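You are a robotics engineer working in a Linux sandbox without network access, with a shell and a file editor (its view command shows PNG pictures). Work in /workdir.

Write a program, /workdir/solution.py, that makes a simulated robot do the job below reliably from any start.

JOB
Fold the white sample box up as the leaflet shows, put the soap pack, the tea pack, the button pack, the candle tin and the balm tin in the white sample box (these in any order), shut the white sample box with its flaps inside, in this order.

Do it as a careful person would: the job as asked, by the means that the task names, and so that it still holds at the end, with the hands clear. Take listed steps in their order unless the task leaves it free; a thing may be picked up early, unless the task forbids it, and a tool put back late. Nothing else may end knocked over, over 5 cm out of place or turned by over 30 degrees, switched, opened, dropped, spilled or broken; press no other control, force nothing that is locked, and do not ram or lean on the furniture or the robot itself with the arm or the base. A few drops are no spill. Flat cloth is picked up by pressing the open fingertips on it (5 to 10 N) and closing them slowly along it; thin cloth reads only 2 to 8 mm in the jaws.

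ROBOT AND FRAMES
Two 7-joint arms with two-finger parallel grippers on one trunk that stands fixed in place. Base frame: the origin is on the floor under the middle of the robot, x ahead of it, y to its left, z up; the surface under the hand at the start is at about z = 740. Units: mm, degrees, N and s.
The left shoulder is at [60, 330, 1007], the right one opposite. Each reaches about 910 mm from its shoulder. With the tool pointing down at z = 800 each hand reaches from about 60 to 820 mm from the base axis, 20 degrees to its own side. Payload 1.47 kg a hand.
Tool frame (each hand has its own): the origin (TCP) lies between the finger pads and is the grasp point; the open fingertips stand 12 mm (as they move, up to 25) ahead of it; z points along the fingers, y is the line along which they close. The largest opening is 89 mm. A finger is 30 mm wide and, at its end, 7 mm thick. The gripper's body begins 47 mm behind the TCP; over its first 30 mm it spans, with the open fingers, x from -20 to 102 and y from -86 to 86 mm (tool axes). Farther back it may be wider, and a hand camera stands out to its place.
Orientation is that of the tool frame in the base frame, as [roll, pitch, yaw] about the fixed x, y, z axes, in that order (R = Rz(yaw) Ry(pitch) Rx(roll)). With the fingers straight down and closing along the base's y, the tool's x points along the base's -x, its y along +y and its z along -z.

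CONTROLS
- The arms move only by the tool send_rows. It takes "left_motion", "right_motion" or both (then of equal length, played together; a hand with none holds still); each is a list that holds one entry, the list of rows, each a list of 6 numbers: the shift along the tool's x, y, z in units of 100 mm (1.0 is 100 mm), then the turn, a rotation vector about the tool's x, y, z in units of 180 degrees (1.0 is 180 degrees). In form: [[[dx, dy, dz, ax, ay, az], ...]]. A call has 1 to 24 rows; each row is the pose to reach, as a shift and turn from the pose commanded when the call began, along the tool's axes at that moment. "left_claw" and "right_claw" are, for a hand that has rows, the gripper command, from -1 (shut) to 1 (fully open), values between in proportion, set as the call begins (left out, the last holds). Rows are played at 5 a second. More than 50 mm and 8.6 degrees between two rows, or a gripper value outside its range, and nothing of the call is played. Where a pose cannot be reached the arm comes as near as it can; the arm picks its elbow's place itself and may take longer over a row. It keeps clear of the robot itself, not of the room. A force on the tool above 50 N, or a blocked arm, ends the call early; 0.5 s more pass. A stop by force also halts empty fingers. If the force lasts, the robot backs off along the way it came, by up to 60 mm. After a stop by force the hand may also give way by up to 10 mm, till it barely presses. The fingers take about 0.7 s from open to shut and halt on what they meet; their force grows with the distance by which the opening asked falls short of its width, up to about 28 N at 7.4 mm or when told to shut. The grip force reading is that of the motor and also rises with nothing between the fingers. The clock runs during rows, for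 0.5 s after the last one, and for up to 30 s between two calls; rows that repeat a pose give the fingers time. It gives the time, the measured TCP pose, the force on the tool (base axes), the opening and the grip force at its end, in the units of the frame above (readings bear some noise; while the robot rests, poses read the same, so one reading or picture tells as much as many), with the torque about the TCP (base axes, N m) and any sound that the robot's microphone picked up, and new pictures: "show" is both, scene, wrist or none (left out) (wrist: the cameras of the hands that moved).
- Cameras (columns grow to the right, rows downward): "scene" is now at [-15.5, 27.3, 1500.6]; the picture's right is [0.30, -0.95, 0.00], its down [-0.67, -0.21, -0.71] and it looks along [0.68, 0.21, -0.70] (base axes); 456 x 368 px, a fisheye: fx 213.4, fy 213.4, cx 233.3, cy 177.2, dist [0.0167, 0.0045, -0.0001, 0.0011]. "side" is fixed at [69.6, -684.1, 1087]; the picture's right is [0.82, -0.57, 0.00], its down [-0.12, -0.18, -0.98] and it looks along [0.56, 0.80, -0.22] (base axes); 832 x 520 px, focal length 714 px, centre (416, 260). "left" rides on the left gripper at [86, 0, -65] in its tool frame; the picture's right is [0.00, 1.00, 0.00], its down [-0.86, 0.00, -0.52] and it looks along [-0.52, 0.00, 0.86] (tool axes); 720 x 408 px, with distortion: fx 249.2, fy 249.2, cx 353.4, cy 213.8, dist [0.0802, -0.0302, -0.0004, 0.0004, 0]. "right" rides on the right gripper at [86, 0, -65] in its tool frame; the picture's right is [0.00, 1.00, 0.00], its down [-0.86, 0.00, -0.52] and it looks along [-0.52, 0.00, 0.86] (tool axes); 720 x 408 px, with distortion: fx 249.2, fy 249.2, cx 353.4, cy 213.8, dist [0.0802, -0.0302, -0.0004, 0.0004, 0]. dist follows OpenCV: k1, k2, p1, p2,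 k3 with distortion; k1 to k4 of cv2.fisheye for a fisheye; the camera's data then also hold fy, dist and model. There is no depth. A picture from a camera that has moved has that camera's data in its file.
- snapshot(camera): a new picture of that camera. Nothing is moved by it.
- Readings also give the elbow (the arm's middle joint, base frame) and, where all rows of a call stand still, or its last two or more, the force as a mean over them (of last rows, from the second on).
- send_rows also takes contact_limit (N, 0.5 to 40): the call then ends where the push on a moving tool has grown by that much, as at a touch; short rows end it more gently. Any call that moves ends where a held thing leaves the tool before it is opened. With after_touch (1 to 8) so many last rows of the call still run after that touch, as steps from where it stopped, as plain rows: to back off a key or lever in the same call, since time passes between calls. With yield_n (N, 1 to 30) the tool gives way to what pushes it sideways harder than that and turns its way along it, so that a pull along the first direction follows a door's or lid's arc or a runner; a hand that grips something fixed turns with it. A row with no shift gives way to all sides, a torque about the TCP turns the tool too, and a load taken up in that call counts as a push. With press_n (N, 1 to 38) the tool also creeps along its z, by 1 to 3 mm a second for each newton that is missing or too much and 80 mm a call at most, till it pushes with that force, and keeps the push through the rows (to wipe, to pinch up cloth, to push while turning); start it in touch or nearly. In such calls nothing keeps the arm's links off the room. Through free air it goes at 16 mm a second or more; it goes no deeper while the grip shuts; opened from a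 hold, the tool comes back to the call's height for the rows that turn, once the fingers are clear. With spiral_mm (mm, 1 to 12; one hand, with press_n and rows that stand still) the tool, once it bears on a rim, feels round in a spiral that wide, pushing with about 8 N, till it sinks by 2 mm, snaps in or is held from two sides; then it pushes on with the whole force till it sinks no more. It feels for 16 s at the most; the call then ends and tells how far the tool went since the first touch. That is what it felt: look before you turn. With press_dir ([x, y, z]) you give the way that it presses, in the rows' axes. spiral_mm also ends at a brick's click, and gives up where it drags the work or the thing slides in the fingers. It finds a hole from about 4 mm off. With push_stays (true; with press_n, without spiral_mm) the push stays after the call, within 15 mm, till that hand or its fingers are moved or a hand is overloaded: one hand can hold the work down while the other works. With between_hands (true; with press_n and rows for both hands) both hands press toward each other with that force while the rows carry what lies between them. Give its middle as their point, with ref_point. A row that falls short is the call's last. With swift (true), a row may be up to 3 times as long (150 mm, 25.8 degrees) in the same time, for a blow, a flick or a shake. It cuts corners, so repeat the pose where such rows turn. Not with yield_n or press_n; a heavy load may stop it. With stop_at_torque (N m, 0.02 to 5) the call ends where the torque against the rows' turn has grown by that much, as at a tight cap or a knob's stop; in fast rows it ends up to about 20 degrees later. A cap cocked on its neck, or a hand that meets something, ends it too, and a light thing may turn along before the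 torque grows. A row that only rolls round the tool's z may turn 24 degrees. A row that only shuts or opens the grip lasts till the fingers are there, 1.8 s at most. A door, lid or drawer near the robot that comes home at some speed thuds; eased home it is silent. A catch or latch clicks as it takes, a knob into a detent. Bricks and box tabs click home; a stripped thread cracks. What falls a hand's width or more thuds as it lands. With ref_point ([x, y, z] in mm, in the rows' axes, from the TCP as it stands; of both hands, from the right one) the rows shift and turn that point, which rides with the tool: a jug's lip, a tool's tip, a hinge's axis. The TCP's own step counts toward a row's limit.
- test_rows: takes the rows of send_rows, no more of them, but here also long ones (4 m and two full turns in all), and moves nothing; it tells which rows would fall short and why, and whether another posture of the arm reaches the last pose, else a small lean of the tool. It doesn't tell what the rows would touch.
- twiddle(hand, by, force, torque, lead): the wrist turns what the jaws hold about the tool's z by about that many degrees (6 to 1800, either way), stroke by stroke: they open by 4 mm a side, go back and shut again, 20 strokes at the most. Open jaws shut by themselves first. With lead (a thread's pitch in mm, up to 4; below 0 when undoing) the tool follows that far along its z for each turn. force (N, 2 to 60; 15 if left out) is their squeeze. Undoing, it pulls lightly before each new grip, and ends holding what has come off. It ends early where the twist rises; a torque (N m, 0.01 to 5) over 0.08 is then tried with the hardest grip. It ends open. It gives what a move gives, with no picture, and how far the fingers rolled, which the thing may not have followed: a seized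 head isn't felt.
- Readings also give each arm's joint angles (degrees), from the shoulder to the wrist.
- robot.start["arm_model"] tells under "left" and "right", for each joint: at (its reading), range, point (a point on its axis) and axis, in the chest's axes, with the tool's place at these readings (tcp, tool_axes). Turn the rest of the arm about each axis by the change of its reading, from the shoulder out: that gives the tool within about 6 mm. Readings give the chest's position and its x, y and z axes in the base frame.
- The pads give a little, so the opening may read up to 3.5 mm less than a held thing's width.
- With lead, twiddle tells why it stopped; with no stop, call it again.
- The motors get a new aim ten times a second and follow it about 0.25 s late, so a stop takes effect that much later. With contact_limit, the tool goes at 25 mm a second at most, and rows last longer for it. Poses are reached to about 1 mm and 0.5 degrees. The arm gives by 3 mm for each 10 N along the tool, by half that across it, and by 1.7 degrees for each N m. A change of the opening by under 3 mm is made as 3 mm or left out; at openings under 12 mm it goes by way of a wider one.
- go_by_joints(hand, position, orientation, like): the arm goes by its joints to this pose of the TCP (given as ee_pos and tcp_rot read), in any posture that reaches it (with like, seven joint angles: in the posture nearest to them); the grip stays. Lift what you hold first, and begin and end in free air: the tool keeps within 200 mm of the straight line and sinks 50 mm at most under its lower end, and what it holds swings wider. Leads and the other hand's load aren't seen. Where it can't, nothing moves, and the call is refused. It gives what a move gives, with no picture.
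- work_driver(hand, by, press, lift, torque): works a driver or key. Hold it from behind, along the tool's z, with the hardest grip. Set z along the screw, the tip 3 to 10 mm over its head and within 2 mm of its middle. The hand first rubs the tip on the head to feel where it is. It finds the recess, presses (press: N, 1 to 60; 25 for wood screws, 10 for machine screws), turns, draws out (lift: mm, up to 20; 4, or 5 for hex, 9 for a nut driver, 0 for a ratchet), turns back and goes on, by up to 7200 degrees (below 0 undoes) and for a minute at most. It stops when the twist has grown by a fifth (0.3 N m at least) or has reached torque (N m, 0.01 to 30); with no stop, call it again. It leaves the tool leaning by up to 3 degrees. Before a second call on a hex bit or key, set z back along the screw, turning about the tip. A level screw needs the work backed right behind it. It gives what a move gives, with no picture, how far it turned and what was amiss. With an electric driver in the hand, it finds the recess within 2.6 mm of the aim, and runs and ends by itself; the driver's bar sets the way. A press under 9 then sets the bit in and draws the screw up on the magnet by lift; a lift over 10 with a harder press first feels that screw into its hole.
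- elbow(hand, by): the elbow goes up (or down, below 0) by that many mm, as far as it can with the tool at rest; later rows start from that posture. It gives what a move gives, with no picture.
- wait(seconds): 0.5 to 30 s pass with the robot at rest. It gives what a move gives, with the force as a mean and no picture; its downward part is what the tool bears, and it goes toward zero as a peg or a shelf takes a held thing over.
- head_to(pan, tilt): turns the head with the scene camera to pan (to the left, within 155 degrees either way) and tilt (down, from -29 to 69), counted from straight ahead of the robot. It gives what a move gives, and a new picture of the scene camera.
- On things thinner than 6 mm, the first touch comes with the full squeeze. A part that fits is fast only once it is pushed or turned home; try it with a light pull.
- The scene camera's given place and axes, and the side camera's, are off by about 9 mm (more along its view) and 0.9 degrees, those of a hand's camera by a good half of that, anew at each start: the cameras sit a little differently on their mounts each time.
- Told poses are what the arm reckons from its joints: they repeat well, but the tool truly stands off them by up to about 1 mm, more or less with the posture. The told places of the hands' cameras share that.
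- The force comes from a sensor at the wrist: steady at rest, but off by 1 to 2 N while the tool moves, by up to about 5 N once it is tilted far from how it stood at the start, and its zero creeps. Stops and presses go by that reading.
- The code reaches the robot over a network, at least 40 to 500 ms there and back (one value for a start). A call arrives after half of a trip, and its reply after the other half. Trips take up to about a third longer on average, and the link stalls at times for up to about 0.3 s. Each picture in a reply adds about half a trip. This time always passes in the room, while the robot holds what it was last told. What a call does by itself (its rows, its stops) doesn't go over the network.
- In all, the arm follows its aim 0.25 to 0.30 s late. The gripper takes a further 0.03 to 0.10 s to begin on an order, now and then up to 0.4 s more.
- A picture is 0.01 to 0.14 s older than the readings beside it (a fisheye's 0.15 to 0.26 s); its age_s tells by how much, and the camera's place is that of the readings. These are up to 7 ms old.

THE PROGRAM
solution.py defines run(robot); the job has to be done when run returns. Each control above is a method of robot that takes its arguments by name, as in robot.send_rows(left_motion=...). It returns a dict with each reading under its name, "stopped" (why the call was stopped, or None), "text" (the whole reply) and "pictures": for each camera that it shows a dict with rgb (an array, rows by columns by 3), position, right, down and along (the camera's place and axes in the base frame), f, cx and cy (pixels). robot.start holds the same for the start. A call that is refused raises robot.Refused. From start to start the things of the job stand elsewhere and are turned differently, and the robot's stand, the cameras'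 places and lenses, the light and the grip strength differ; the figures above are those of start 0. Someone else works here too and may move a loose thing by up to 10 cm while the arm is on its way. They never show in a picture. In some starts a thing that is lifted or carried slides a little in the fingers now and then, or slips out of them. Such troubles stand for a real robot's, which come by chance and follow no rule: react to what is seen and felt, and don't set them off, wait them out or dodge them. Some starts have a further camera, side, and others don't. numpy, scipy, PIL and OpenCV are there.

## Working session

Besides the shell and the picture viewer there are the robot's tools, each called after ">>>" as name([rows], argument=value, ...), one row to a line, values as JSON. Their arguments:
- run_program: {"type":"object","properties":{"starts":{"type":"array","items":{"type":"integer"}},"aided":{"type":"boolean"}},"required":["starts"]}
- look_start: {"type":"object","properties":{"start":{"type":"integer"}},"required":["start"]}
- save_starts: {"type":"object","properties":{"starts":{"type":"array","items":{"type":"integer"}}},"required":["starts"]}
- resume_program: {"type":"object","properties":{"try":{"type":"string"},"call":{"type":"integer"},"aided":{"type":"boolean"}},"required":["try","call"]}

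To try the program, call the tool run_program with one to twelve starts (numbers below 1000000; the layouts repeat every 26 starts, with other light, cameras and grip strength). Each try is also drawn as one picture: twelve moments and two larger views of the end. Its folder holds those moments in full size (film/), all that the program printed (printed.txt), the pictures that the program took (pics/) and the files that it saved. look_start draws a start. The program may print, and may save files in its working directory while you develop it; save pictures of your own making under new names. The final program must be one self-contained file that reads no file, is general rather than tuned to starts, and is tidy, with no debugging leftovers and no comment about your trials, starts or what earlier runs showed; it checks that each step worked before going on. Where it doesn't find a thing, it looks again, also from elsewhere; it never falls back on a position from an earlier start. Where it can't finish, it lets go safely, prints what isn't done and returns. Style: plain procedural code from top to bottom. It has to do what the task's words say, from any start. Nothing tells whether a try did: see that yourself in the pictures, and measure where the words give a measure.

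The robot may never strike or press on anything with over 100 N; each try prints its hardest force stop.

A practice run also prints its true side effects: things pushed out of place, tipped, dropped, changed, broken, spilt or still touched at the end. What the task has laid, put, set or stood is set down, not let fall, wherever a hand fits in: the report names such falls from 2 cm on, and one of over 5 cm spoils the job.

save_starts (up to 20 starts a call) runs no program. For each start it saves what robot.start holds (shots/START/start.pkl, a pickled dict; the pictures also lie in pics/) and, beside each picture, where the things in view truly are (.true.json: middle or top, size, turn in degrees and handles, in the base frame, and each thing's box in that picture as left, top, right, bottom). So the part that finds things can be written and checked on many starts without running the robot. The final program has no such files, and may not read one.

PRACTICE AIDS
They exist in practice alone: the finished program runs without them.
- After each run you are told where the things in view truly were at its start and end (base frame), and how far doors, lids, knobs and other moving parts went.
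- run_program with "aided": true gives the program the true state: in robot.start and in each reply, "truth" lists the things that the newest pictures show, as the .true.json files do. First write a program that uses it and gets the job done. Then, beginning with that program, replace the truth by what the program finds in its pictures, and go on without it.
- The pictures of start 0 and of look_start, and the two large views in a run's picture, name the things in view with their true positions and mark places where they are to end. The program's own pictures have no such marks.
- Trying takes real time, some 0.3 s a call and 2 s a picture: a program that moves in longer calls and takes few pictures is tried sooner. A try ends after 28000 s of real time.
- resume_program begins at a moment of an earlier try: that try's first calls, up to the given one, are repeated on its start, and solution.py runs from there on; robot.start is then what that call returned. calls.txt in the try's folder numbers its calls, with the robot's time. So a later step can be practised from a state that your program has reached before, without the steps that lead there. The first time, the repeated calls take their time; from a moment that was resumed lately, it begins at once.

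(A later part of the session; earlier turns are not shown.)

```bash
cd /workdir/src; cat f_pack.py z_dev.py build.py
```

```text
# ---------------------------------------------------------------- packing and shutting

def lies_in_box(name):
    """Look into the tray, from another side too if need be. Tells whether the thing lies there."""
    for x in (0, 80, -80):
        move(R, tool((x, -20, 150), -90), jaws=0)
        where, share = fit_thing(look(R)[0], name, placed([*THINGS[name]['place'], 0], S['box']))
        trace_thing(name, where, share)  #T
        if share > 0.25 and in_tray(where):
            S['things'][name] = where
            return True
    return False


def clear_of_walls(name):
    """Whether a thing in the tray leaves room for the lid's wings and flap."""
    x, y, _ = in_box_frame(placed(thing_corners(name), S['things'][name])).T
    return np.abs(x).max() < 81 and y.min() > -64


def put_in(name):
    x, y = THINGS[name]['place']
    wanted = -THINGS[name]['lies']
    for _ in range(6):
        if choose_grasp(name, wanted)[0] < 0 and not in_tray(S['things'][name]):
            set_aside(name)
        grasp = pick_up(name, wanted)
        if grasp:
            _, heading, _, width = grasp
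            square = S['box'][2] + wanted

            def held(x, y, lift, heading=square):
                return grasp_pose(placed((x, y, 0), S['box']), heading, 0, width, lift)

            lay = in_box_frame(S['things'][name])[:2]
            if lay[1] < -130:
                way = [held(*(lay + (x, -135)) / 2, 30, (heading + square) / 2), held(x, -135, 30), held(x, -125, 66)]
            else:
                way = [held(*lay, 66, heading), held(*(lay + (x, y)) / 2, 66, (heading + square) / 2)]
            if not move(R, *way, held(x, y, 66), held(x, y, 30), step=30) and still_held(R, width):
                set_down(R, held(x, y, CARD), width)
                rise(R, 75, step=20)
                look_into_box()
                if lies_in_box(name) and clear_of_walls(name):
                    return
        rise(R, 100)
        locate(name)
    raise Trouble(f'the {name} could not be put in')


def part_packs():
    """Open the fingers between the first two packs, to make room for the third."""
    move(R, tool((-1, -23, 90), -90), tool((-1, -23, 28), -90), jaws=0)
    if not move(R, tool((-1, -23, 14.5), -90), contact_limit=3):
        for width in (18, 30, 41, 52):
            move(R, *[tool((-1, -23, 14.5), -90, tip=open_tip(width))] * 2, jaws=width)
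        set_jaws(R, 35)
    rise(R, 90)


def pack():
    look_into_box()
    for name in THINGS:
        if not in_tray(S['things'][name]):
            if name == 'button pack':
                part_packs()
            put_in(name)
    for name in THINGS:
        if not lies_in_box(name):
            locate(name)
            if not in_tray(S['things'][name]):
                put_in(name)
                look_into_box()


def on_lid(angle, radius=75, lean=0):
    """The pose in which the left fingertips' edge bears on the lid, bent over by angle from the upright back wall."""
    turn, shift = panel_frames({'back': 90, 'lid': angle})['lid']
    return tool(turn @ (0, PANELS['lid'][1][1] + radius, 0) + shift, 90, lean, TOE)


def tucking(angle, radius):
    """The pose in which the right fingertips' edge holds the flap bent in under the lid, which stands at angle."""
    turn, shift = panel_frames({'back': 90, 'lid': angle, 'flap': 107})['flap']
    return tool(turn @ (0, PANELS['flap'][1][1] + radius, 0) + shift, -90, 18, TOE)


def shut():
    """Push the lid over with the left hand; the right one steadies the tray, and then tucks the flap in."""
    def in_front(y, height):
        return tool((0, y, height), -90, 18, TOE)

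    move(R, in_front(-66, 100), in_front(-66, 68), jaws=0)
    move(R, in_front(-66, 50), contact_limit=2)
    pin(R, 8)
    move(L, tool((0, 320, 130), 90, 20, TOE), on_panel('back', 195, 25, 35), jaws=0)
    push_back_wall(np.linspace(30, 95, 9))
    move(L, on_lid(15, 115, 25), step=10)
    if move(L, on_lid(30, 100, 15), on_lid(42, 85, 8), on_lid(52), step=8, contact_limit=10):
        raise Trouble('a wing of the lid does not go in')
    trace_hands('lid 52', L, R, snap=L)  #T
    move(R, in_front(-75, 72), in_front(-100, 84), step=10)
    move(L, on_lid(58), on_lid(65), step=5)
    trace_hands('lid 65', L, R, snap=L)  #T
    move(R, tucking(65, 31), step=6)
    trace_hands('pushed', L, R, snap=L)  #T
    if move_hands({L: [on_lid(70), on_lid(75)], R: [tucking(70, 28), tucking(75, 21)]}, step=4, contact_limit=8):
        raise Trouble("the lid's flap does not go in")
    trace_hands('lid 75', L, R, snap=L)  #T
    move(R, in_front(-90, 78), in_front(-160, 110), step=15)
    S['folds'].update({'back': 90, 'lid': 90, 'flap': 88})
    for seconds in (20, 30):
        move(L, on_lid(77), on_lid(84), on_lid(92), step=5)
        trace_hands('down', L, snap=L)  #T
        pressing = act('wait', seconds=seconds)['left_force'][2]
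        rise(L, 150, step=15)
        act('wait', seconds=10)
        angle = seen_fold(look(L, R), 'lid', [90, 82, 70, 55, 40])
        if angle == 90 and pressing < 20:
            stand_by(L)
            stand_by(R)
            trace_box(S['box'], len(look(L, R)))  #T
            return
        if angle < 80:
            S['folds'].update({'back': 70, 'lid': 50})
            break
    raise Trouble('the lid would not stay shut')


# ---------------------------------------------------------------- the job

def look_round():
    stand_by(L)
    stand_by(R)
    feel_table()
    pics = look(L, R)
    S['box'] = search_box(pics + look('scene'), {}, range(-180, 180, 4))
    pics = measure_box(L, R) + look('scene')
    survey_table(pics)
    S['work'] = max(470, S['near'] + 170)
    survey_things(pics)
    trace('table', S['table'], S['near'], S['right'])  #T


def tray_to_the_right():
    shift_tray((S['work'], -125, 0))


def let_go():
    """Set down what a hand still holds, open the jaws and lift both hands clear."""
    for hand in (R, L):
        S['aim'].pop(hand, None)
        try:
            if opening(hand) > 25 and S['last'][hand + '_finger_force'] > 8:
                move(hand, shifted(aim(hand), -UP * fingertip(hand)[2]), contact_limit=3)
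            set_jaws(hand, opening(hand) + 12)
            rise(hand, 260, step=20)
        except (Trouble, S['robot'].Refused):
            pass


def start_afresh():
    stand_by(R)
    stand_by(L)
    if S['things']:
        measure_box(L, R)


STEPS = [(look_round, 'finding the box and the five things'),
         (clear_the_ground, 'making room for folding'),
         (bring_blank, 'laying the blank within reach'),
         (calibrate, 'measuring the blank'),
         (fold_sides, 'folding the sides up'),
         (fold_ears, 'folding the ears in'),
         (square_sides, 'squaring the sides'),
         (fold_front, 'rolling the front wall over the ears'),
         (tray_to_the_right, 'making room for the lid'),
         (fold_lid_flaps, "folding the lid's wings and flap"),
         (raise_back, 'raising the back wall'),
         (pack, 'packing the five things'),
         (shut, 'shutting the box')]


def run(robot):
    S.update(robot=robot, last=robot.start, table=740.0, box=np.zeros(3), folds={}, firm=[], things={}, aim={},
             clicks=0, mount={camera: np.zeros(6) for camera in (L, R, 'scene')})
    for number, (step, _) in dev_steps(enumerate(STEPS)):
        dev_stage(step)  #T
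        for attempt in range(3):
            try:
                if attempt:
                    start_afresh()
                step()
                break
            except (Trouble, robot.Refused) as trouble:
                print('Trouble:', trouble)
                let_go()
        else:
            print('Not done:', ', '.join(words for _, words in STEPS[number:]))
            return
    dev_stage(None)  #T
    print('The box is folded, packed and shut.')

import pickle, base64, time
np.set_printoptions(precision=1, suppress=True, linewidth=200)
import builtins
def print(*a):
    with open('log.txt', 'a') as f: builtins.print(*a, file=f)
    if str(a[0]).startswith(('Trouble', 'Not done', 'The box', 'STOP', 'refused')): builtins.print(*a, '@%d' % CALLS[0])
PRE = 'white sample box'
SHORT = {'left side':'LS','right side':'RS','left front ear':'LF','right front ear':'RF','left back ear':'LB','right back ear':'RB','front wall':'FW','wall top':'WT','inner wall':'IW','back wall':'BW','lid':'LID','left lid wing':'LW','right lid wing':'RW','lid flap':'FL'}
TRUTH = {}; SHOWN = {}; CALLS = [0]
def truth_of(r):
    t = r.get('truth') or []
    if isinstance(t, dict): t = t.get('things', [])
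    return {x['name']: x for x in t}
class Counted:
    def __init__(self, robot): self.r = robot; self.start = robot.start; self.Refused = robot.Refused
    def __getattr__(self, name):
        def f(**kw):
            r = getattr(self.r, name)(**kw); CALLS[0] += 1
            if name == 'snapshot': TRUTH.update(truth_of(r))
            for l in r.get('text', '').split('\n'):
                if l.startswith('heard'): print('  >>', l, '@%d' % CALLS[0])
            return r
        return f
def angles():
    out = []
    for k, v in SHORT.items():
        if PRE+' '+k in TRUTH:
            a = TRUTH[PRE+' '+k]['now']
            if abs(a-SHOWN.get(v, 0)) > 1.2: out.append('%s=%.0f' % (v, a)); SHOWN[v] = a
    return ' '.join(out)
def fine(*keys):
    return ' '.join('%s=%.0f' % (v, TRUTH[PRE+' '+k]['now']) for k, v in SHORT.items() if v in keys and PRE+' '+k in TRUTH)
FINE = True
def trace(*a): print(*[round(float(x), 2) if isinstance(x, (float, np.floating)) else x for x in a])
def trace_stop(why):
    if 'as was asked' not in why: print('STOP @%d' % CALLS[0], why[:110])
def trace_miss(hand, length, angle, options):
    if 'press_n' not in options and (length > 4 or angle > 3 or 'out of reach' in S['last']['text']):
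        print('miss @%d' % CALLS[0], hand, round(length, 1), round(angle, 1), np.array(S['last'][hand+'_joint angles']).round(), [l[:160] for l in S['last']['text'].split('\n') if 'out of reach' in l])
def trace_gap(rows):
    n = len(next(iter(rows.values()))); best = 1e9
    for i in range(n):
        P = [rows[h][i] if h in rows else reading(h) for h in (L, R)]
        A, B = ([p - t[:, 2]*d for d in (60, 120, 180, 240)] for p, t in P)
        best = min(best, min(np.linalg.norm(a-b) for a in A for b in B))
    if best < 125: print('gap %.0f @%d' % (best, CALLS[0]+1))
def trace_box(where, share):
    b = TRUTH.get(PRE)
    print('box', where, '%.2f' % share, '' if not b else 'err %s' % (np.r_[where[:2]-b['centre'][:2], wrapped(where[2]-b['yaw'])]), angles(), '@%d' % CALLS[0])
def trace_thing(name, where, share, *more):
    t = TRUTH.get(name)
    print(name[:6], where, '%.2f' % share, '' if not t or where is None else 'err %s' % np.r_[where[:2]-t['centre'][:2], wrapped(where[2]-t['yaw'], 180)*('pack' in name)], *[round(m) if not isinstance(m, str) else m for m in more], '@%d' % CALLS[0])
def trace_hands(label, *hands, snap=None):
    if snap and AIDED[0]: S['robot'].snapshot(camera=snap)
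    print(' ', label, ' '.join('%s %s F%s' % (h[0], fingertip(h), force(h).round()) for h in hands), angles() if snap else '')
AIDED = [False]
def dev_steps(steps):
    AIDED[0] = 'truth' in S['robot'].start
    S['robot'] = Counted(S['robot'])
    steps = list(steps); names = [s[1][0].__name__ for s in steps]
    if RESUME:
        state = pickle.loads(base64.b64decode(RESUME)); CALLS[0] = state.pop('calls')
        if 'arm_model' not in S['robot'].start: S['robot'].start = dict(S['robot'].start, arm_model=state['arm_model'])
        i = names.index(state.pop('stage')); S.update(state)
    else: i = 0
    return steps[i:names.index(UNTIL)+1 if UNTIL else None]
def dev_stage(step):
    name = step.__name__ if step else 'end'
    print('==', name, '@%d' % CALLS[0], 't=%.0f' % S['last']['time_s'], 'cpu %.0f' % time.process_time())
    state = {k: v for k, v in S.items() if k not in ('robot', 'last')}
    state.update(stage=name, calls=CALLS[0], arm_model=S['robot'].start['arm_model'])
    pickle.dump(state, open('stage_%s.pkl' % name, 'wb'))
"""build.py [final | resume=RUN:stage] [until=stage]"""
import sys, base64, pickle, glob, re
args = dict(a.split('=') if '=' in a else (a, 1) for a in sys.argv[1:])
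src = ''.join(open('/workdir/src/'+f).read() for f in ('a_head.py', 'b_see.py', 'c_move.py', 'd_things.py', 'e_fold.py', 'f_pack.py'))
if 'final' in args:
    src = ''.join(l for l in src.splitlines(True) if not l.rstrip().endswith('#T')).replace('dev_steps(enumerate(STEPS))', 'enumerate(STEPS)')
else:
    blob = None
    if 'resume' in args:
        run, stage = args['resume'].split(':')
        path = glob.glob('/workdir/runs/%s*/**/stage_%s.pkl' % (run, stage), recursive=True)[0]
        st = pickle.load(open(path, 'rb')); st['stage'] = args.get('at', st['stage']); blob = base64.b64encode(pickle.dumps(st)).decode()
        print('try', path.split('/')[3], 'call', st['calls'])
    src += open('/workdir/src/z_dev.py').read() + 'RESUME = %r\nUNTIL = %r\n' % (blob, args.get('until'))
    if 'extra' in args: src += open('/workdir/dev/'+args['extra']).read()
compile(src, 'solution.py', 'exec')
open('/workdir/solution.py', 'w').write(src)
```

>>> run_program(starts=[15,19,21,23,24,25,2,12], aided=true)

```text
start 15: the program ran to its end; ended at 986 s after 566 calls; force stops 0; side effects: none; picture: runs/064_start15/film.png
truly, at the start (base frame, mm): white sample box middle [492.0, 57.0, 741.0], turned 69.0 degrees; soap pack middle [739.0, -103.0, 749.0], turned -47.0 degrees; white sample box inside top [491.0, 58.0, 743.0], turned 69.0 degrees; tea pack middle [492.0, -211.0, 749.0], turned -173.0 degrees; button pack middle [691.0, -318.0, 748.0], turned -99.0 degrees; candle tin middle [449.0, -125.0, 749.0], turned 82.0 degrees; balm tin middle [621.0, -138.0, 749.0], turned -5.0 degrees; white sample box right back ear middle [437.0, 199.0, 741.0], turned to 0.0 degrees (shut 90.0, open 0.0); white sample box back wall middle [396.0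, 94.0, 741.0], turned to -0.0 degrees (shut 90.0, open 0.0); white sample box right side middle [533.0, 163.0, 741.0], turned to -0.0 degrees (shut 90.0, open 0.0); white sample box right lid wing middle [338.0, 226.0, 741.0], turned to 0.0 degrees (shut 90.0, open 0.0); white sample box lid middle [304.0, 129.0, 741.0], turned to 0.0 degrees (shut 90.0, open 0.0); white sample box left back ear middle [356.0, -12.0, 741.0], turned to 0.0 degrees (shut 90.0, open 0.0); white sample box right front ear middle [629.0, 126.0, 741.0], turned to -0.0 degrees (shut 90.0, open 0.0); white sample box left side middle [452.0, -48.0, 741.0], turned to -0.0 degrees (shut 90.0, open 0.0); white sample box front wall middle [589.0, 21.0, 741.0], turned to -0.0 degrees (shut 90.0, open 0.0)
truly, at the end (base frame, mm): white sample box middle [462.0, -129.0, 741.0], turned 0.0 degrees; soap pack middle [409.0, -153.0, 752.0], turned -90.0 degrees; white sample box inside top [462.0, -127.0, 743.0], turned 0.0 degrees; tea pack middle [516.0, -151.0, 752.0], turned 90.0 degrees; button pack middle [457.0, -152.0, 751.0], turned -179.0 degrees; candle tin middle [429.0, -93.0, 752.0], turned 45.0 degrees; balm tin middle [496.0, -91.0, 752.0], turned -24.0 degrees; white sample box wall top middle [463.0, -203.0, 795.0], turned to 88.7 degrees (shut 90.0, open 0.0); white sample box lid flap middle [462.0, -194.0, 781.0], turned to 89.9 degrees (shut 90.0, open 0.0); white sample box right front ear middle [520.0, -202.0, 768.0], turned to 89.6 degrees (shut 90.0, open 0.0); white sample box front wall middle [463.0, -206.0, 768.0], turned to 89.5 degrees (shut 90.0, open 0.0); white sample box inner wall middle [463.0, -199.0, 769.0], turned to 90.5 degrees (shut 90.0, open 0.0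); white sample box lid middle [462.0, -122.0, 799.0], turned to 89.2 degrees (shut 90.0, open 0.0); white sample box left front ear middle [405.0, -203.0, 768.0], turned to 89.6 degrees (shut 90.0, open 0.0); white sample box right lid wing middle [544.0, -126.0, 779.0], turned to 89.5 degrees (shut 90.0, open 0.0); white sample box right side middle [549.0, -129.0, 768.0], turned to 89.5 degrees (shut 90.0, open 0.0)
truly, parts that move: white sample box right back ear turns from 90 (shut) to 0 (open) degrees: 0 at the start, -24.5 to 153.1 on the way, 90 at the end; white sample box back wall turns from 90 (shut) to 0 (open) degrees: -0 at the start, -0.2 to 90.5 on the way, 87.4 at the end; white sample box right side turns from 90 (shut) to 0 (open) degrees: -0 at the start, -0 to 145.1 on the way, 89.5 at the end; white sample box right lid wing turns from 90 (shut) to 0 (open) degrees: 0 at the start, 0 to 150.5 on the way, 89.5 at the end; white sample box lid turns from 90 (shut) to 0 (open) degrees: 0 at the start, -0.4 to 91.9 on the way, 89.2 at the end; white sample box left back ear turns from 90 (shut) to 0 (open) degrees: 0 at the start, -29.3 to 151.6 on the way, 90 at the end; white sample box right front ear turns from 90 (shut) to 0 (open) degrees: -0 at the start, -24.5 to 150.3 on the way, 89.6 at the end; white sample box left side turns from 90 (shut) to 0 (open) degrees: -0 at the start, -0 to 147.2 on the way, 89.3 at the end
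The box is folded, packed and shut. @566

start 19: the program ran to its end; ended at 1112 s after 551 calls; force stops 0; side effects: none; picture: runs/064_start19/film.png
truly, at the start (base frame, mm): white sample box middle [512.0, 206.0, 741.0], turned 79.0 degrees; soap pack middle [614.0, -22.0, 749.0], turned 106.0 degrees; white sample box inside top [510.0, 206.0, 743.0], turned 79.0 degrees; tea pack middle [721.0, -146.0, 749.0], turned -15.0 degrees; button pack middle [856.0, -35.0, 748.0], turned -15.0 degrees; candle tin middle [710.0, 9.0, 749.0], turned -138.0 degrees; balm tin middle [511.0, -23.0, 749.0], turned -115.0 degrees; white sample box back wall middle [411.0, 226.0, 741.0], turned to -0.0 degrees (shut 90.0, open 0.0); white sample box right side middle [534.0, 317.0, 741.0], turned to -0.0 degrees (shut 90.0, open 0.0); white sample box left side middle [490.0, 95.0, 741.0], turned to -0.0 degrees (shut 90.0, open 0.0); white sample box front wall middle [613.0, 186.0, 741.0], turned to -0.0 degrees (shut 90.0, open 0.0); white sample box right back ear middle [433.0, 337.0, 741.0], turned to 0.0 degrees (shut 90.0, open 0.0); white sample box left back ear middle [389.0, 115.0, 741.0], turned to 0.0 degrees (shut 90.0, open 0.0); white sample box wall top middle [642.0, 180.0, 741.0], turned to -0.0 degrees (shut 90.0, open 0.0); white sample box right front ear middle [634.0, 297.0, 741.0], turned to -0.0 degrees (shut 90.0, open 0.0); white sample box left front ear middle [590.0, 75.0, 741.0], turned to -0.0 degrees (shut 90.0, open 0.0)
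truly, at the end (base frame, mm): white sample box middle [468.0, -138.0, 741.0], turned 0.0 degrees; soap pack middle [413.0, -163.0, 752.0], turned 90.0 degrees; white sample box inside top [468.0, -137.0, 743.0], turned 0.0 degrees; tea pack middle [521.0, -160.0, 752.0], turned -89.0 degrees; button pack middle [465.0, -161.0, 751.0], turned 1.0 degrees; candle tin middle [434.0, -103.0, 752.0], turned -169.0 degrees; balm tin middle [500.0, -102.0, 752.0], turned -152.0 degrees; white sample box wall top middle [469.0, -212.0, 795.0], turned to 89.7 degrees (shut 90.0, open 0.0); white sample box right front ear middle [526.0, -212.0, 768.0], turned to 89.6 degrees (shut 90.0, open 0.0); white sample box lid flap middle [469.0, -204.0, 776.0], turned to 88.5 degrees (shut 90.0, open 0.0); white sample box front wall middle [469.0, -215.0, 768.0], turned to 89.5 degrees (shut 90.0, open 0.0); white sample box inner wall middle [469.0, -208.0, 768.0], turned to 89.6 degrees (shut 90.0, open 0.0); white sample box lid middle [468.0, -131.0, 796.0], turned to 91.0 degrees (shut 90.0, open 0.0); white sample box left front ear middle [411.0, -212.0, 768.0], turned to 89.6 degrees (shut 90.0, open 0.0); white sample box right lid wing middle [551.0, -134.0, 776.0], turned to 88.7 degrees (shut 90.0, open 0.0); white sample box right side middle [555.0, -138.0, 768.0], turned to 89.5 degrees (shut 90.0, open 0.0)
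truly, parts that move: white sample box back wall turns from 90 (shut) to 0 (open) degrees: -0 at the start, -0.2 to 90.5 on the way, 87.5 at the end; white sample box right side turns from 90 (shut) to 0 (open) degrees: -0 at the start, -0 to 146.6 on the way, 89.5 at the end; white sample box left side turns from 90 (shut) to 0 (open) degrees: -0 at the start, -0 to 146.9 on the way, 89.2 at the end; white sample box front wall turns from 90 (shut) to 0 (open) degrees: -0 at the start, -0.2 to 90.5 on the way, 89.5 at the end; white sample box right back ear turns from 90 (shut) to 0 (open) degrees: 0 at the start, -27.9 to 150.8 on the way, 90 at the end; white sample box left back ear turns from 90 (shut) to 0 (open) degrees: 0 at the start, -27.9 to 152 on the way, 90 at the end; white sample box wall top turns from 90 (shut) to 0 (open) degrees: -0 at the start, -0 to 97.4 on the way, 89.7 at the end; white sample box right front ear turns from 90 (shut) to 0 (open) degrees: -0 at the start, -27.9 to 149.2 on the way, 89.6 at the end
The box is folded, packed and shut. @551

start 21: the program ran to its end; ended at 932 s after 528 calls; force stops 0; side effects: none; picture: runs/064_start21/film.png
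truly, at the start (base frame, mm): white sample box middle [454.0, 133.0, 741.0], turned 20.0 degrees; soap pack middle [844.0, -119.0, 749.0], turned -5.0 degrees; white sample box inside top [453.0, 135.0, 743.0], turned 20.0 degrees; tea pack middle [633.0, -15.0, 749.0], turned -52.0 degrees; button pack middle [807.0, 49.0, 748.0], turned 71.0 degrees; candle tin middle [589.0, -104.0, 749.0], turned 157.0 degrees; balm tin middle [720.0, 42.0, 749.0], turned -170.0 degrees; white sample box inner wall middle [510.0, -19.0, 741.0], turned to -0.0 degrees (shut 90.0, open 0.0); white sample box left front ear middle [384.0, -2.0, 741.0], turned to -0.0 degrees (shut 90.0, open 0.0); white sample box back wall middle [418.0, 230.0, 741.0], turned to -0.0 degrees (shut 90.0, open 0.0); white sample box wall top middle [500.0, 9.0, 741.0], turned to -0.0 degrees (shut 90.0, open 0.0); white sample box front wall middle [490.0, 37.0, 741.0], turned to -0.0 degrees (shut 90.0, open 0.0); white sample box left back ear middle [312.0, 190.0, 741.0], turned to 0.0 degrees (shut 90.0, open 0.0); white sample box left side middle [348.0, 94.0, 741.0], turned to -0.0 degrees (shut 90.0, open 0.0); white sample box right back ear middle [524.0, 269.0, 741.0], turned to 0.0 degrees (shut 90.0, open 0.0); white sample box right side middle [560.0, 173.0, 741.0], turned to -0.0 degrees (shut 90.0, open 0.0)
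truly, at the end (base frame, mm): white sample box middle [468.0, -137.0, 741.0], turned 0.0 degrees; soap pack middle [414.0, -160.0, 752.0], turned -89.0 degrees; white sample box inside top [468.0, -135.0, 743.0], turned 0.0 degrees; tea pack middle [521.0, -159.0, 752.0], turned -89.0 degrees; button pack middle [466.0, -160.0, 751.0], turned 1.0 degrees; candle tin middle [433.0, -102.0, 752.0], turned 136.0 degrees; balm tin middle [500.0, -101.0, 752.0], turned 158.0 degrees; white sample box wall top middle [469.0, -210.0, 794.0], turned to 90.7 degrees (shut 90.0, open 0.0); white sample box right front ear middle [526.0, -210.0, 768.0], turned to 89.6 degrees (shut 90.0, open 0.0); white sample box lid flap middle [469.0, -202.0, 775.0], turned to 88.2 degrees (shut 90.0, open 0.0); white sample box front wall middle [469.0, -214.0, 768.0], turned to 89.5 degrees (shut 90.0, open 0.0); white sample box inner wall middle [469.0, -207.0, 768.0], turned to 88.5 degrees (shut 90.0, open 0.0); white sample box lid middle [468.0, -130.0, 796.0], turned to 91.4 degrees (shut 90.0, open 0.0); white sample box left front ear middle [412.0, -211.0, 768.0], turned to 89.6 degrees (shut 90.0, open 0.0); white sample box right lid wing middle [550.0, -133.0, 776.0], turned to 91.2 degrees (shut 90.0, open 0.0); white sample box right side middle [555.0, -136.0, 768.0], turned to 89.5 degrees (shut 90.0, open 0.0)
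truly, parts that move: white sample box inner wall turns from 90 (shut) to 0 (open) degrees: -0 at the start, -0 to 109.1 on the way, 88.5 at the end; white sample box left front ear turns from 90 (shut) to 0 (open) degrees: -0 at the start, -27.9 to 145.8 on the way, 89.6 at the end; white sample box back wall turns from 90 (shut) to 0 (open) degrees: -0 at the start, -0.2 to 90.5 on the way, 87.5 at the end; white sample box wall top turns from 90 (shut) to 0 (open) degrees: -0 at the start, -0 to 97.4 on the way, 90.7 at the end; white sample box front wall turns from 90 (shut) to 0 (open) degrees: -0 at the start, -0.2 to 90.5 on the way, 89.5 at the end; white sample box left back ear turns from 90 (shut) to 0 (open) degrees: 0 at the start, -27.9 to 152.8 on the way, 89.8 at the end; white sample box left side turns from 90 (shut) to 0 (open) degrees: -0 at the start, -0 to 146.7 on the way, 89.5 at the end; white sample box right back ear turns from 90 (shut) to 0 (open) degrees: 0 at the start, -27.9 to 151.7 on the way, 89.8 at the end
The box is folded, packed and shut. @528

start 23: the program ran to its end; ended at 1234 s after 569 calls; force stops 0; side effects: none; picture: runs/064_start23/film.png
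truly, at the start (base frame, mm): white sample box middle [630.0, 327.0, 741.0], turned -2.0 degrees; soap pack middle [554.0, -50.0, 749.0], turned 7.0 degrees; white sample box inside top [630.0, 328.0, 743.0], turned -2.0 degrees; tea pack middle [517.0, 39.0, 749.0], turned 47.0 degrees; button pack middle [732.0, -71.0, 748.0], turned 163.0 degrees; candle tin middle [493.0, 156.0, 749.0], turned -40.0 degrees; balm tin middle [636.0, 77.0, 749.0], turned 42.0 degrees; white sample box left back ear middle [520.0, 433.0, 741.0], turned to 0.0 degrees (shut 90.0, open 0.0); white sample box left side middle [517.0, 330.0, 741.0], turned to -0.0 degrees (shut 90.0, open 0.0); white sample box back wall middle [633.0, 430.0, 741.0], turned to -0.0 degrees (shut 90.0, open 0.0); white sample box left lid wing middle [534.0, 534.0, 741.0], turned to 0.0 degrees (shut 90.0, open 0.0); white sample box left front ear middle [514.0, 228.0, 741.0], turned to -0.0 degrees (shut 90.0, open 0.0); white sample box lid middle [637.0, 528.0, 741.0], turned to 0.0 degrees (shut 90.0, open 0.0); white sample box front wall middle [627.0, 224.0, 741.0], turned to -0.0 degrees (shut 90.0, open 0.0); white sample box wall top middle [626.0, 194.0, 741.0], turned to -0.0 degrees (shut 90.0, open 0.0); white sample box right back ear middle [746.0, 426.0, 741.0], turned to 0.0 degrees (shut 90.0, open 0.0)
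truly, at the end (base frame, mm): white sample box middle [462.0, -129.0, 741.0], turned 1.0 degrees; soap pack middle [409.0, -153.0, 752.0], turned -88.0 degrees; white sample box inside top [462.0, -127.0, 743.0], turned 1.0 degrees; tea pack middle [517.0, -150.0, 752.0], turned -89.0 degrees; button pack middle [460.0, -151.0, 751.0], turned -179.0 degrees; candle tin middle [428.0, -94.0, 752.0], turned -91.0 degrees; balm tin middle [494.0, -92.0, 752.0], turned 8.0 degrees; white sample box wall top middle [464.0, -203.0, 795.0], turned to 89.3 degrees (shut 90.0, open 0.0); white sample box lid flap middle [464.0, -194.0, 778.0], turned to 89.0 degrees (shut 90.0, open 0.0); white sample box right front ear middle [521.0, -201.0, 768.0], turned to 89.6 degrees (shut 90.0, open 0.0); white sample box front wall middle [464.0, -206.0, 768.0], turned to 89.5 degrees (shut 90.0, open 0.0); white sample box inner wall middle [464.0, -199.0, 768.0], turned to 90.0 degrees (shut 90.0, open 0.0); white sample box lid middle [462.0, -122.0, 797.0], turned to 90.5 degrees (shut 90.0, open 0.0); white sample box left front ear middle [406.0, -204.0, 768.0], turned to 89.6 degrees (shut 90.0, open 0.0); white sample box right lid wing middle [544.0, -124.0, 777.0], turned to 89.7 degrees (shut 90.0, open 0.0); white sample box right side middle [549.0, -127.0, 768.0], turned to 89.4 degrees (shut 90.0, open 0.0)
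truly, parts that move: white sample box left back ear turns from 90 (shut) to 0 (open) degrees: 0 at the start, -27.9 to 151.2 on the way, 89.8 at the end; white sample box left side turns from 90 (shut) to 0 (open) degrees: -0 at the start, -0 to 146.6 on the way, 89.5 at the end; white sample box back wall turns from 90 (shut) to 0 (open) degrees: -0 at the start, -0.3 to 90.5 on the way, 87.5 at the end; white sample box left lid wing turns from 90 (shut) to 0 (open) degrees: 0 at the start, 0 to 146.8 on the way, 88 at the end; white sample box left front ear turns from 90 (shut) to 0 (open) degrees: -0 at the start, -27.9 to 141.5 on the way, 89.6 at the end; white sample box lid turns from 90 (shut) to 0 (open) degrees: 0 at the start, -0.4 to 91.4 on the way, 90.5 at the end; white sample box front wall turns from 90 (shut) to 0 (open) degrees: -0 at the start, -0.1 to 90.5 on the way, 89.5 at the end; white sample box wall top turns from 90 (shut) to 0 (open) degrees: -0 at the start, -0 to 97.4 on the way, 89.3 at the end
STOP @190 stopped in row 2 (left hand): the arm was blocked (arm near the robot's body); the commanded pose is now the m @190
Trouble: a hand ran into something @190
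The box is folded, packed and shut. @569

start 24: the program ran to its end; ended at 1111 s after 568 calls; force stops 0; side effects: none; picture: runs/064_start24/film.png
truly, at the start (base frame, mm): white sample box middle [506.0, 137.0, 741.0], turned 87.0 degrees; soap pack middle [679.0, -45.0, 749.0], turned 53.0 degrees; white sample box inside top [504.0, 138.0, 743.0], turned 87.0 degrees; tea pack middle [696.0, -135.0, 749.0], turned 176.0 degrees; button pack middle [558.0, -48.0, 748.0], turned 172.0 degrees; candle tin middle [718.0, -206.0, 749.0], turned 18.0 degrees; balm tin middle [768.0, 165.0, 749.0], turned -88.0 degrees; white sample box back wall middle [403.0, 143.0, 741.0], turned to -0.0 degrees (shut 90.0, open 0.0); white sample box right back ear middle [410.0, 256.0, 741.0], turned to 0.0 degrees (shut 90.0, open 0.0); white sample box right side middle [512.0, 250.0, 741.0], turned to -0.0 degrees (shut 90.0, open 0.0); white sample box lid middle [305.0, 149.0, 741.0], turned to -0.0 degrees (shut 90.0, open 0.0); white sample box right lid wing middle [307.0, 251.0, 741.0], turned to 0.0 degrees (shut 90.0, open 0.0); white sample box left back ear middle [397.0, 30.0, 741.0], turned to 0.0 degrees (shut 90.0, open 0.0); white sample box left side middle [500.0, 24.0, 741.0], turned to -0.0 degrees (shut 90.0, open 0.0); white sample box left lid wing middle [296.0, 47.0, 741.0], turned to 0.0 degrees (shut 90.0, open 0.0); white sample box front wall middle [609.0, 132.0, 741.0], turned to -0.0 degrees (shut 90.0, open 0.0)
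truly, at the end (base frame, mm): white sample box middle [470.0, -137.0, 741.0], turned 0.0 degrees; soap pack middle [415.0, -159.0, 752.0], turned -90.0 degrees; white sample box inside top [470.0, -136.0, 743.0], turned 0.0 degrees; tea pack middle [524.0, -159.0, 752.0], turned 90.0 degrees; button pack middle [469.0, -159.0, 751.0], turned -180.0 degrees; candle tin middle [437.0, -102.0, 752.0], turned 12.0 degrees; balm tin middle [502.0, -100.0, 752.0], turned -120.0 degrees; white sample box wall top middle [471.0, -211.0, 795.0], turned to 89.5 degrees (shut 90.0, open 0.0); white sample box lid flap middle [471.0, -202.0, 777.0], turned to 88.8 degrees (shut 90.0, open 0.0); white sample box right front ear middle [528.0, -210.0, 768.0], turned to 89.6 degrees (shut 90.0, open 0.0); white sample box front wall middle [471.0, -214.0, 768.0], turned to 89.5 degrees (shut 90.0, open 0.0); white sample box inner wall middle [471.0, -207.0, 768.0], turned to 89.7 degrees (shut 90.0, open 0.0); white sample box lid middle [470.0, -130.0, 797.0], turned to 90.7 degrees (shut 90.0, open 0.0); white sample box left front ear middle [414.0, -211.0, 768.0], turned to 89.6 degrees (shut 90.0, open 0.0); white sample box right lid wing middle [553.0, -133.0, 777.0], turned to 88.4 degrees (shut 90.0, open 0.0); white sample box right side middle [557.0, -137.0, 768.0], turned to 89.5 degrees (shut 90.0, open 0.0)
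truly, parts that move: white sample box back wall turns from 90 (shut) to 0 (open) degrees: -0 at the start, -0.2 to 90.5 on the way, 87.5 at the end; white sample box right back ear turns from 90 (shut) to 0 (open) degrees: 0 at the start, -24.6 to 151.6 on the way, 90 at the end; white sample box right side turns from 90 (shut) to 0 (open) degrees: -0 at the start, -0 to 145.1 on the way, 89.5 at the end; white sample box lid turns from 90 (shut) to 0 (open) degrees: -0 at the start, -0.5 to 91.6 on the way, 90.7 at the end; white sample box right lid wing turns from 90 (shut) to 0 (open) degrees: 0 at the start, 0 to 148.5 on the way, 88.4 at the end; white sample box left back ear turns from 90 (shut) to 0 (open) degrees: 0 at the start, -27.9 to 150.5 on the way, 90 at the end; white sample box left side turns from 90 (shut) to 0 (open) degrees: -0 at the start, -0 to 146.6 on the way, 89.2 at the end; white sample box left lid wing turns from 90 (shut) to 0 (open) degrees: 0 at the start, 0 to 148.5 on the way, 88.4 at the end
The box is folded, packed and shut. @568

start 25: the program ran to its end; ended at 1060 s after 515 calls; force stops 0; side effects: none; picture: runs/064_start25/film.png
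truly, at the start (base frame, mm): white sample box middle [548.0, 235.0, 741.0], turned 52.0 degrees; soap pack middle [640.0, -122.0, 749.0], turned 145.0 degrees; white sample box inside top [547.0, 236.0, 743.0], turned 52.0 degrees; tea pack middle [702.0, -276.0, 749.0], turned 94.0 degrees; button pack middle [755.0, -52.0, 748.0], turned -139.0 degrees; candle tin middle [672.0, -39.0, 749.0], turned 127.0 degrees; balm tin middle [548.0, -148.0, 749.0], turned -169.0 degrees; white sample box left side middle [479.0, 146.0, 741.0], turned to -0.0 degrees (shut 90.0, open 0.0); white sample box left back ear middle [398.0, 209.0, 741.0], turned to 0.0 degrees (shut 90.0, open 0.0); white sample box back wall middle [466.0, 299.0, 741.0], turned to -0.0 degrees (shut 90.0, open 0.0); white sample box left front ear middle [560.0, 83.0, 741.0], turned to -0.0 degrees (shut 90.0, open 0.0); white sample box left lid wing middle [324.0, 280.0, 741.0], turned to 0.0 degrees (shut 90.0, open 0.0); white sample box front wall middle [630.0, 172.0, 741.0], turned to -0.0 degrees (shut 90.0, open 0.0); white sample box lid middle [389.0, 359.0, 741.0], turned to 0.0 degrees (shut 90.0, open 0.0); white sample box wall top middle [653.0, 154.0, 741.0], turned to -0.0 degrees (shut 90.0, open 0.0); white sample box right side middle [617.0, 325.0, 741.0], turned to -0.0 degrees (shut 90.0, open 0.0)
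truly, at the end (base frame, mm): white sample box middle [468.0, -137.0, 741.0], turned 0.0 degrees; soap pack middle [415.0, -160.0, 752.0], turned 89.0 degrees; white sample box inside top [468.0, -136.0, 743.0], turned 0.0 degrees; tea pack middle [522.0, -160.0, 752.0], turned 90.0 degrees; button pack middle [464.0, -159.0, 751.0], turned 180.0 degrees; candle tin middle [433.0, -101.0, 752.0], turned 92.0 degrees; balm tin middle [500.0, -100.0, 752.0], turned 180.0 degrees; white sample box wall top middle [469.0, -211.0, 795.0], turned to 89.6 degrees (shut 90.0, open 0.0); white sample box lid flap middle [469.0, -203.0, 777.0], turned to 88.8 degrees (shut 90.0, open 0.0); white sample box right front ear middle [526.0, -211.0, 768.0], turned to 89.6 degrees (shut 90.0, open 0.0); white sample box front wall middle [469.0, -214.0, 768.0], turned to 89.5 degrees (shut 90.0, open 0.0); white sample box inner wall middle [469.0, -207.0, 768.0], turned to 89.6 degrees (shut 90.0, open 0.0); white sample box lid middle [468.0, -130.0, 797.0], turned to 90.6 degrees (shut 90.0, open 0.0); white sample box left front ear middle [411.0, -211.0, 768.0], turned to 89.6 degrees (shut 90.0, open 0.0); white sample box right lid wing middle [550.0, -134.0, 777.0], turned to 90.1 degrees (shut 90.0, open 0.0); white sample box right side middle [555.0, -137.0, 768.0], turned to 89.5 degrees (shut 90.0, open 0.0)
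truly, parts that move: white sample box left side turns from 90 (shut) to 0 (open) degrees: -0 at the start, -0 to 147.1 on the way, 89.5 at the end; white sample box left back ear turns from 90 (shut) to 0 (open) degrees: 0 at the start, -28.6 to 153.3 on the way, 90 at the end; white sample box back wall turns from 90 (shut) to 0 (open) degrees: -0 at the start, -0.2 to 90.5 on the way, 87.5 at the end; white sample box left front ear turns from 90 (shut) to 0 (open) degrees: -0 at the start, -28.7 to 148.9 on the way, 89.6 at the end; white sample box left lid wing turns from 90 (shut) to 0 (open) degrees: 0 at the start, 0 to 148.3 on the way, 88.2 at the end; white sample box front wall turns from 90 (shut) to 0 (open) degrees: -0 at the start, -0.1 to 90 on the way, 89.5 at the end; white sample box lid turns from 90 (shut) to 0 (open) degrees: 0 at the start, -0.5 to 92.2 on the way, 90.6 at the end; white sample box wall top turns from 90 (shut) to 0 (open) degrees: -0 at the start, -0 to 97.3 on the way, 89.6 at the end
STOP @62 stopped in row 8 (right hand): the held thing left the tool; the commanded pose is now the measured one @62
The box is folded, packed and shut. @515

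start 2: the program ran to its end; ended at 1296 s after 597 calls; force stops 0; side effects: none; picture: runs/064_start2/film.png
truly, at the start (base frame, mm): white sample box middle [526.0, 308.0, 741.0], turned 76.0 degrees; soap pack middle [533.0, 99.0, 749.0], turned 114.0 degrees; white sample box inside top [524.0, 308.0, 743.0], turned 76.0 degrees; tea pack middle [625.0, -1.0, 749.0], turned -108.0 degrees; button pack middle [730.0, 57.0, 748.0], turned 46.0 degrees; candle tin middle [731.0, -41.0, 749.0], turned 116.0 degrees; balm tin middle [840.0, -19.0, 749.0], turned 24.0 degrees; white sample box left back ear middle [400.0, 222.0, 741.0], turned to 0.0 degrees (shut 90.0, open 0.0); cap rail middle [644.0, -705.0, 749.0], turned -179.0 degrees; white sample box left side middle [499.0, 198.0, 741.0], turned to -0.0 degrees (shut 90.0, open 0.0); white sample box left lid wing middle [303.0, 257.0, 741.0], turned to 0.0 degrees (shut 90.0, open 0.0); white sample box back wall middle [425.0, 332.0, 741.0], turned to -0.0 degrees (shut 90.0, open 0.0); white sample box lid middle [330.0, 355.0, 741.0], turned to -0.0 degrees (shut 90.0, open 0.0); cap rail middle [644.0, -767.0, 749.0], turned -180.0 degrees; long strip middle [644.0, -833.0, 779.0], turned -180.0 degrees; white sample box left front ear middle [599.0, 174.0, 741.0], turned to -0.0 degrees (shut 90.0, open 0.0)
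truly, at the end (base frame, mm): white sample box middle [465.0, -136.0, 741.0], turned 1.0 degrees; soap pack middle [411.0, -160.0, 752.0], turned 91.0 degrees; white sample box inside top [465.0, -134.0, 743.0], turned 1.0 degrees; tea pack middle [518.0, -156.0, 752.0], turned 90.0 degrees; button pack middle [462.0, -157.0, 751.0], turned 1.0 degrees; candle tin middle [430.0, -101.0, 752.0], turned 98.0 degrees; balm tin middle [495.0, -99.0, 752.0], turned 9.0 degrees; white sample box wall top middle [466.0, -209.0, 794.0], turned to 90.7 degrees (shut 90.0, open 0.0); white sample box lid flap middle [466.0, -201.0, 778.0], turned to 89.0 degrees (shut 90.0, open 0.0); white sample box right front ear middle [523.0, -208.0, 768.0], turned to 89.6 degrees (shut 90.0, open 0.0); white sample box front wall middle [466.0, -213.0, 768.0], turned to 89.5 degrees (shut 90.0, open 0.0); white sample box inner wall middle [466.0, -205.0, 768.0], turned to 88.5 degrees (shut 90.0, open 0.0); white sample box lid middle [465.0, -128.0, 797.0], turned to 90.4 degrees (shut 90.0, open 0.0); white sample box left front ear middle [408.0, -210.0, 768.0], turned to 89.6 degrees (shut 90.0, open 0.0); white sample box right lid wing middle [546.0, -131.0, 777.0], turned to 91.0 degrees (shut 90.0, open 0.0); white sample box right side middle [552.0, -134.0, 768.0], turned to 89.4 degrees (shut 90.0, open 0.0)
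truly, parts that move: white sample box left back ear turns from 90 (shut) to 0 (open) degrees: 0 at the start, -29 to 152.5 on the way, 90 at the end; white sample box left side turns from 90 (shut) to 0 (open) degrees: -0 at the start, -0 to 147.1 on the way, 89.4 at the end; white sample box left lid wing turns from 90 (shut) to 0 (open) degrees: 0 at the start, 0 to 144.6 on the way, 87.9 at the end; white sample box back wall turns from 90 (shut) to 0 (open) degrees: -0 at the start, -0.2 to 90.5 on the way, 87.5 at the end; white sample box lid turns from 90 (shut) to 0 (open) degrees: -0 at the start, -0.5 to 91.2 on the way, 90.4 at the end; white sample box left front ear turns from 90 (shut) to 0 (open) degrees: -0 at the start, -29.1 to 150.7 on the way, 89.6 at the end; white sample box right side turns from 90 (shut) to 0 (open) degrees: -0 at the start, -0 to 145.5 on the way, 89.4 at the end; white sample box right back ear turns from 90 (shut) to 0 (open) degrees: 0 at the start, -25.8 to 151.7 on the way, 90 at the end
The box is folded, packed and shut. @597

start 12: the program ran to its end; ended at 1310 s after 567 calls; force stops 0; side effects: none; picture: runs/064_start12/film.png
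truly, at the start (base frame, mm): white sample box middle [534.0, 253.0, 741.0], turned 178.0 degrees; soap pack middle [481.0, -228.0, 749.0], turned -32.0 degrees; white sample box inside top [534.0, 252.0, 743.0], turned 178.0 degrees; tea pack middle [437.0, -138.0, 749.0], turned -43.0 degrees; button pack middle [608.0, -148.0, 748.0], turned -73.0 degrees; candle tin middle [691.0, -184.0, 749.0], turned 137.0 degrees; balm tin middle [751.0, -89.0, 749.0], turned -25.0 degrees; white sample box right back ear middle [417.0, 156.0, 741.0], turned to 0.0 degrees (shut 90.0, open 0.0); white sample box right side middle [421.0, 258.0, 741.0], turned to -0.0 degrees (shut 90.0, open 0.0); white sample box back wall middle [530.0, 150.0, 741.0], turned to -0.0 degrees (shut 90.0, open 0.0); white sample box right lid wing middle [423.0, 53.0, 741.0], turned to 0.0 degrees (shut 90.0, open 0.0); white sample box lid middle [526.0, 52.0, 741.0], turned to 0.0 degrees (shut 90.0, open 0.0); white sample box right front ear middle [426.0, 361.0, 741.0], turned to -0.0 degrees (shut 90.0, open 0.0); white sample box left back ear middle [643.0, 146.0, 741.0], turned to 0.0 degrees (shut 90.0, open 0.0); white sample box front wall middle [539.0, 357.0, 741.0], turned to -0.0 degrees (shut 90.0, open 0.0); white sample box left side middle [647.0, 249.0, 741.0], turned to -0.0 degrees (shut 90.0, open 0.0)
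truly, at the end (base frame, mm): white sample box middle [464.0, -131.0, 741.0], turned 0.0 degrees; soap pack middle [411.0, -155.0, 752.0], turned -90.0 degrees; white sample box inside top [464.0, -130.0, 743.0], turned 0.0 degrees; tea pack middle [518.0, -154.0, 752.0], turned -90.0 degrees; button pack middle [460.0, -153.0, 751.0], turned 180.0 degrees; candle tin middle [429.0, -97.0, 752.0], turned 133.0 degrees; balm tin middle [495.0, -95.0, 752.0], turned -32.0 degrees; white sample box wall top middle [464.0, -205.0, 795.0], turned to 89.1 degrees (shut 90.0, open 0.0); white sample box right front ear middle [522.0, -204.0, 768.0], turned to 89.6 degrees (shut 90.0, open 0.0); white sample box lid flap middle [464.0, -197.0, 775.0], turned to 88.2 degrees (shut 90.0, open 0.0); white sample box front wall middle [464.0, -208.0, 768.0], turned to 89.5 degrees (shut 90.0, open 0.0); white sample box inner wall middle [464.0, -201.0, 768.0], turned to 90.2 degrees (shut 90.0, open 0.0); white sample box lid middle [464.0, -124.0, 796.0], turned to 91.4 degrees (shut 90.0, open 0.0); white sample box left front ear middle [407.0, -205.0, 768.0], turned to 89.6 degrees (shut 90.0, open 0.0); white sample box right lid wing middle [546.0, -127.0, 776.0], turned to 89.8 degrees (shut 90.0, open 0.0); white sample box right side middle [551.0, -131.0, 768.0], turned to 89.5 degrees (shut 90.0, open 0.0)
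truly, parts that move: white sample box right back ear turns from 90 (shut) to 0 (open) degrees: 0 at the start, -23.4 to 151.5 on the way, 90 at the end; white sample box right side turns from 90 (shut) to 0 (open) degrees: -0 at the start, -0 to 144.7 on the way, 89.5 at the end; white sample box back wall turns from 90 (shut) to 0 (open) degrees: -0 at the start, -0.2 to 90.5 on the way, 87.5 at the end; white sample box right lid wing turns from 90 (shut) to 0 (open) degrees: 0 at the start, 0 to 151.3 on the way, 89.8 at the end; white sample box lid turns from 90 (shut) to 0 (open) degrees: 0 at the start, -0.3 to 92.2 on the way, 91.4 at the end; white sample box right front ear turns from 90 (shut) to 0 (open) degrees: -0 at the start, -23.4 to 151.1 on the way, 89.6 at the end; white sample box left back ear turns from 90 (shut) to 0 (open) degrees: 0 at the start, -34.9 to 151.5 on the way, 90 at the end; white sample box front wall turns from 90 (shut) to 0 (open) degrees: -0 at the start, -0 to 90 on the way, 89.5 at the end
The box is folded, packed and shut. @567
```

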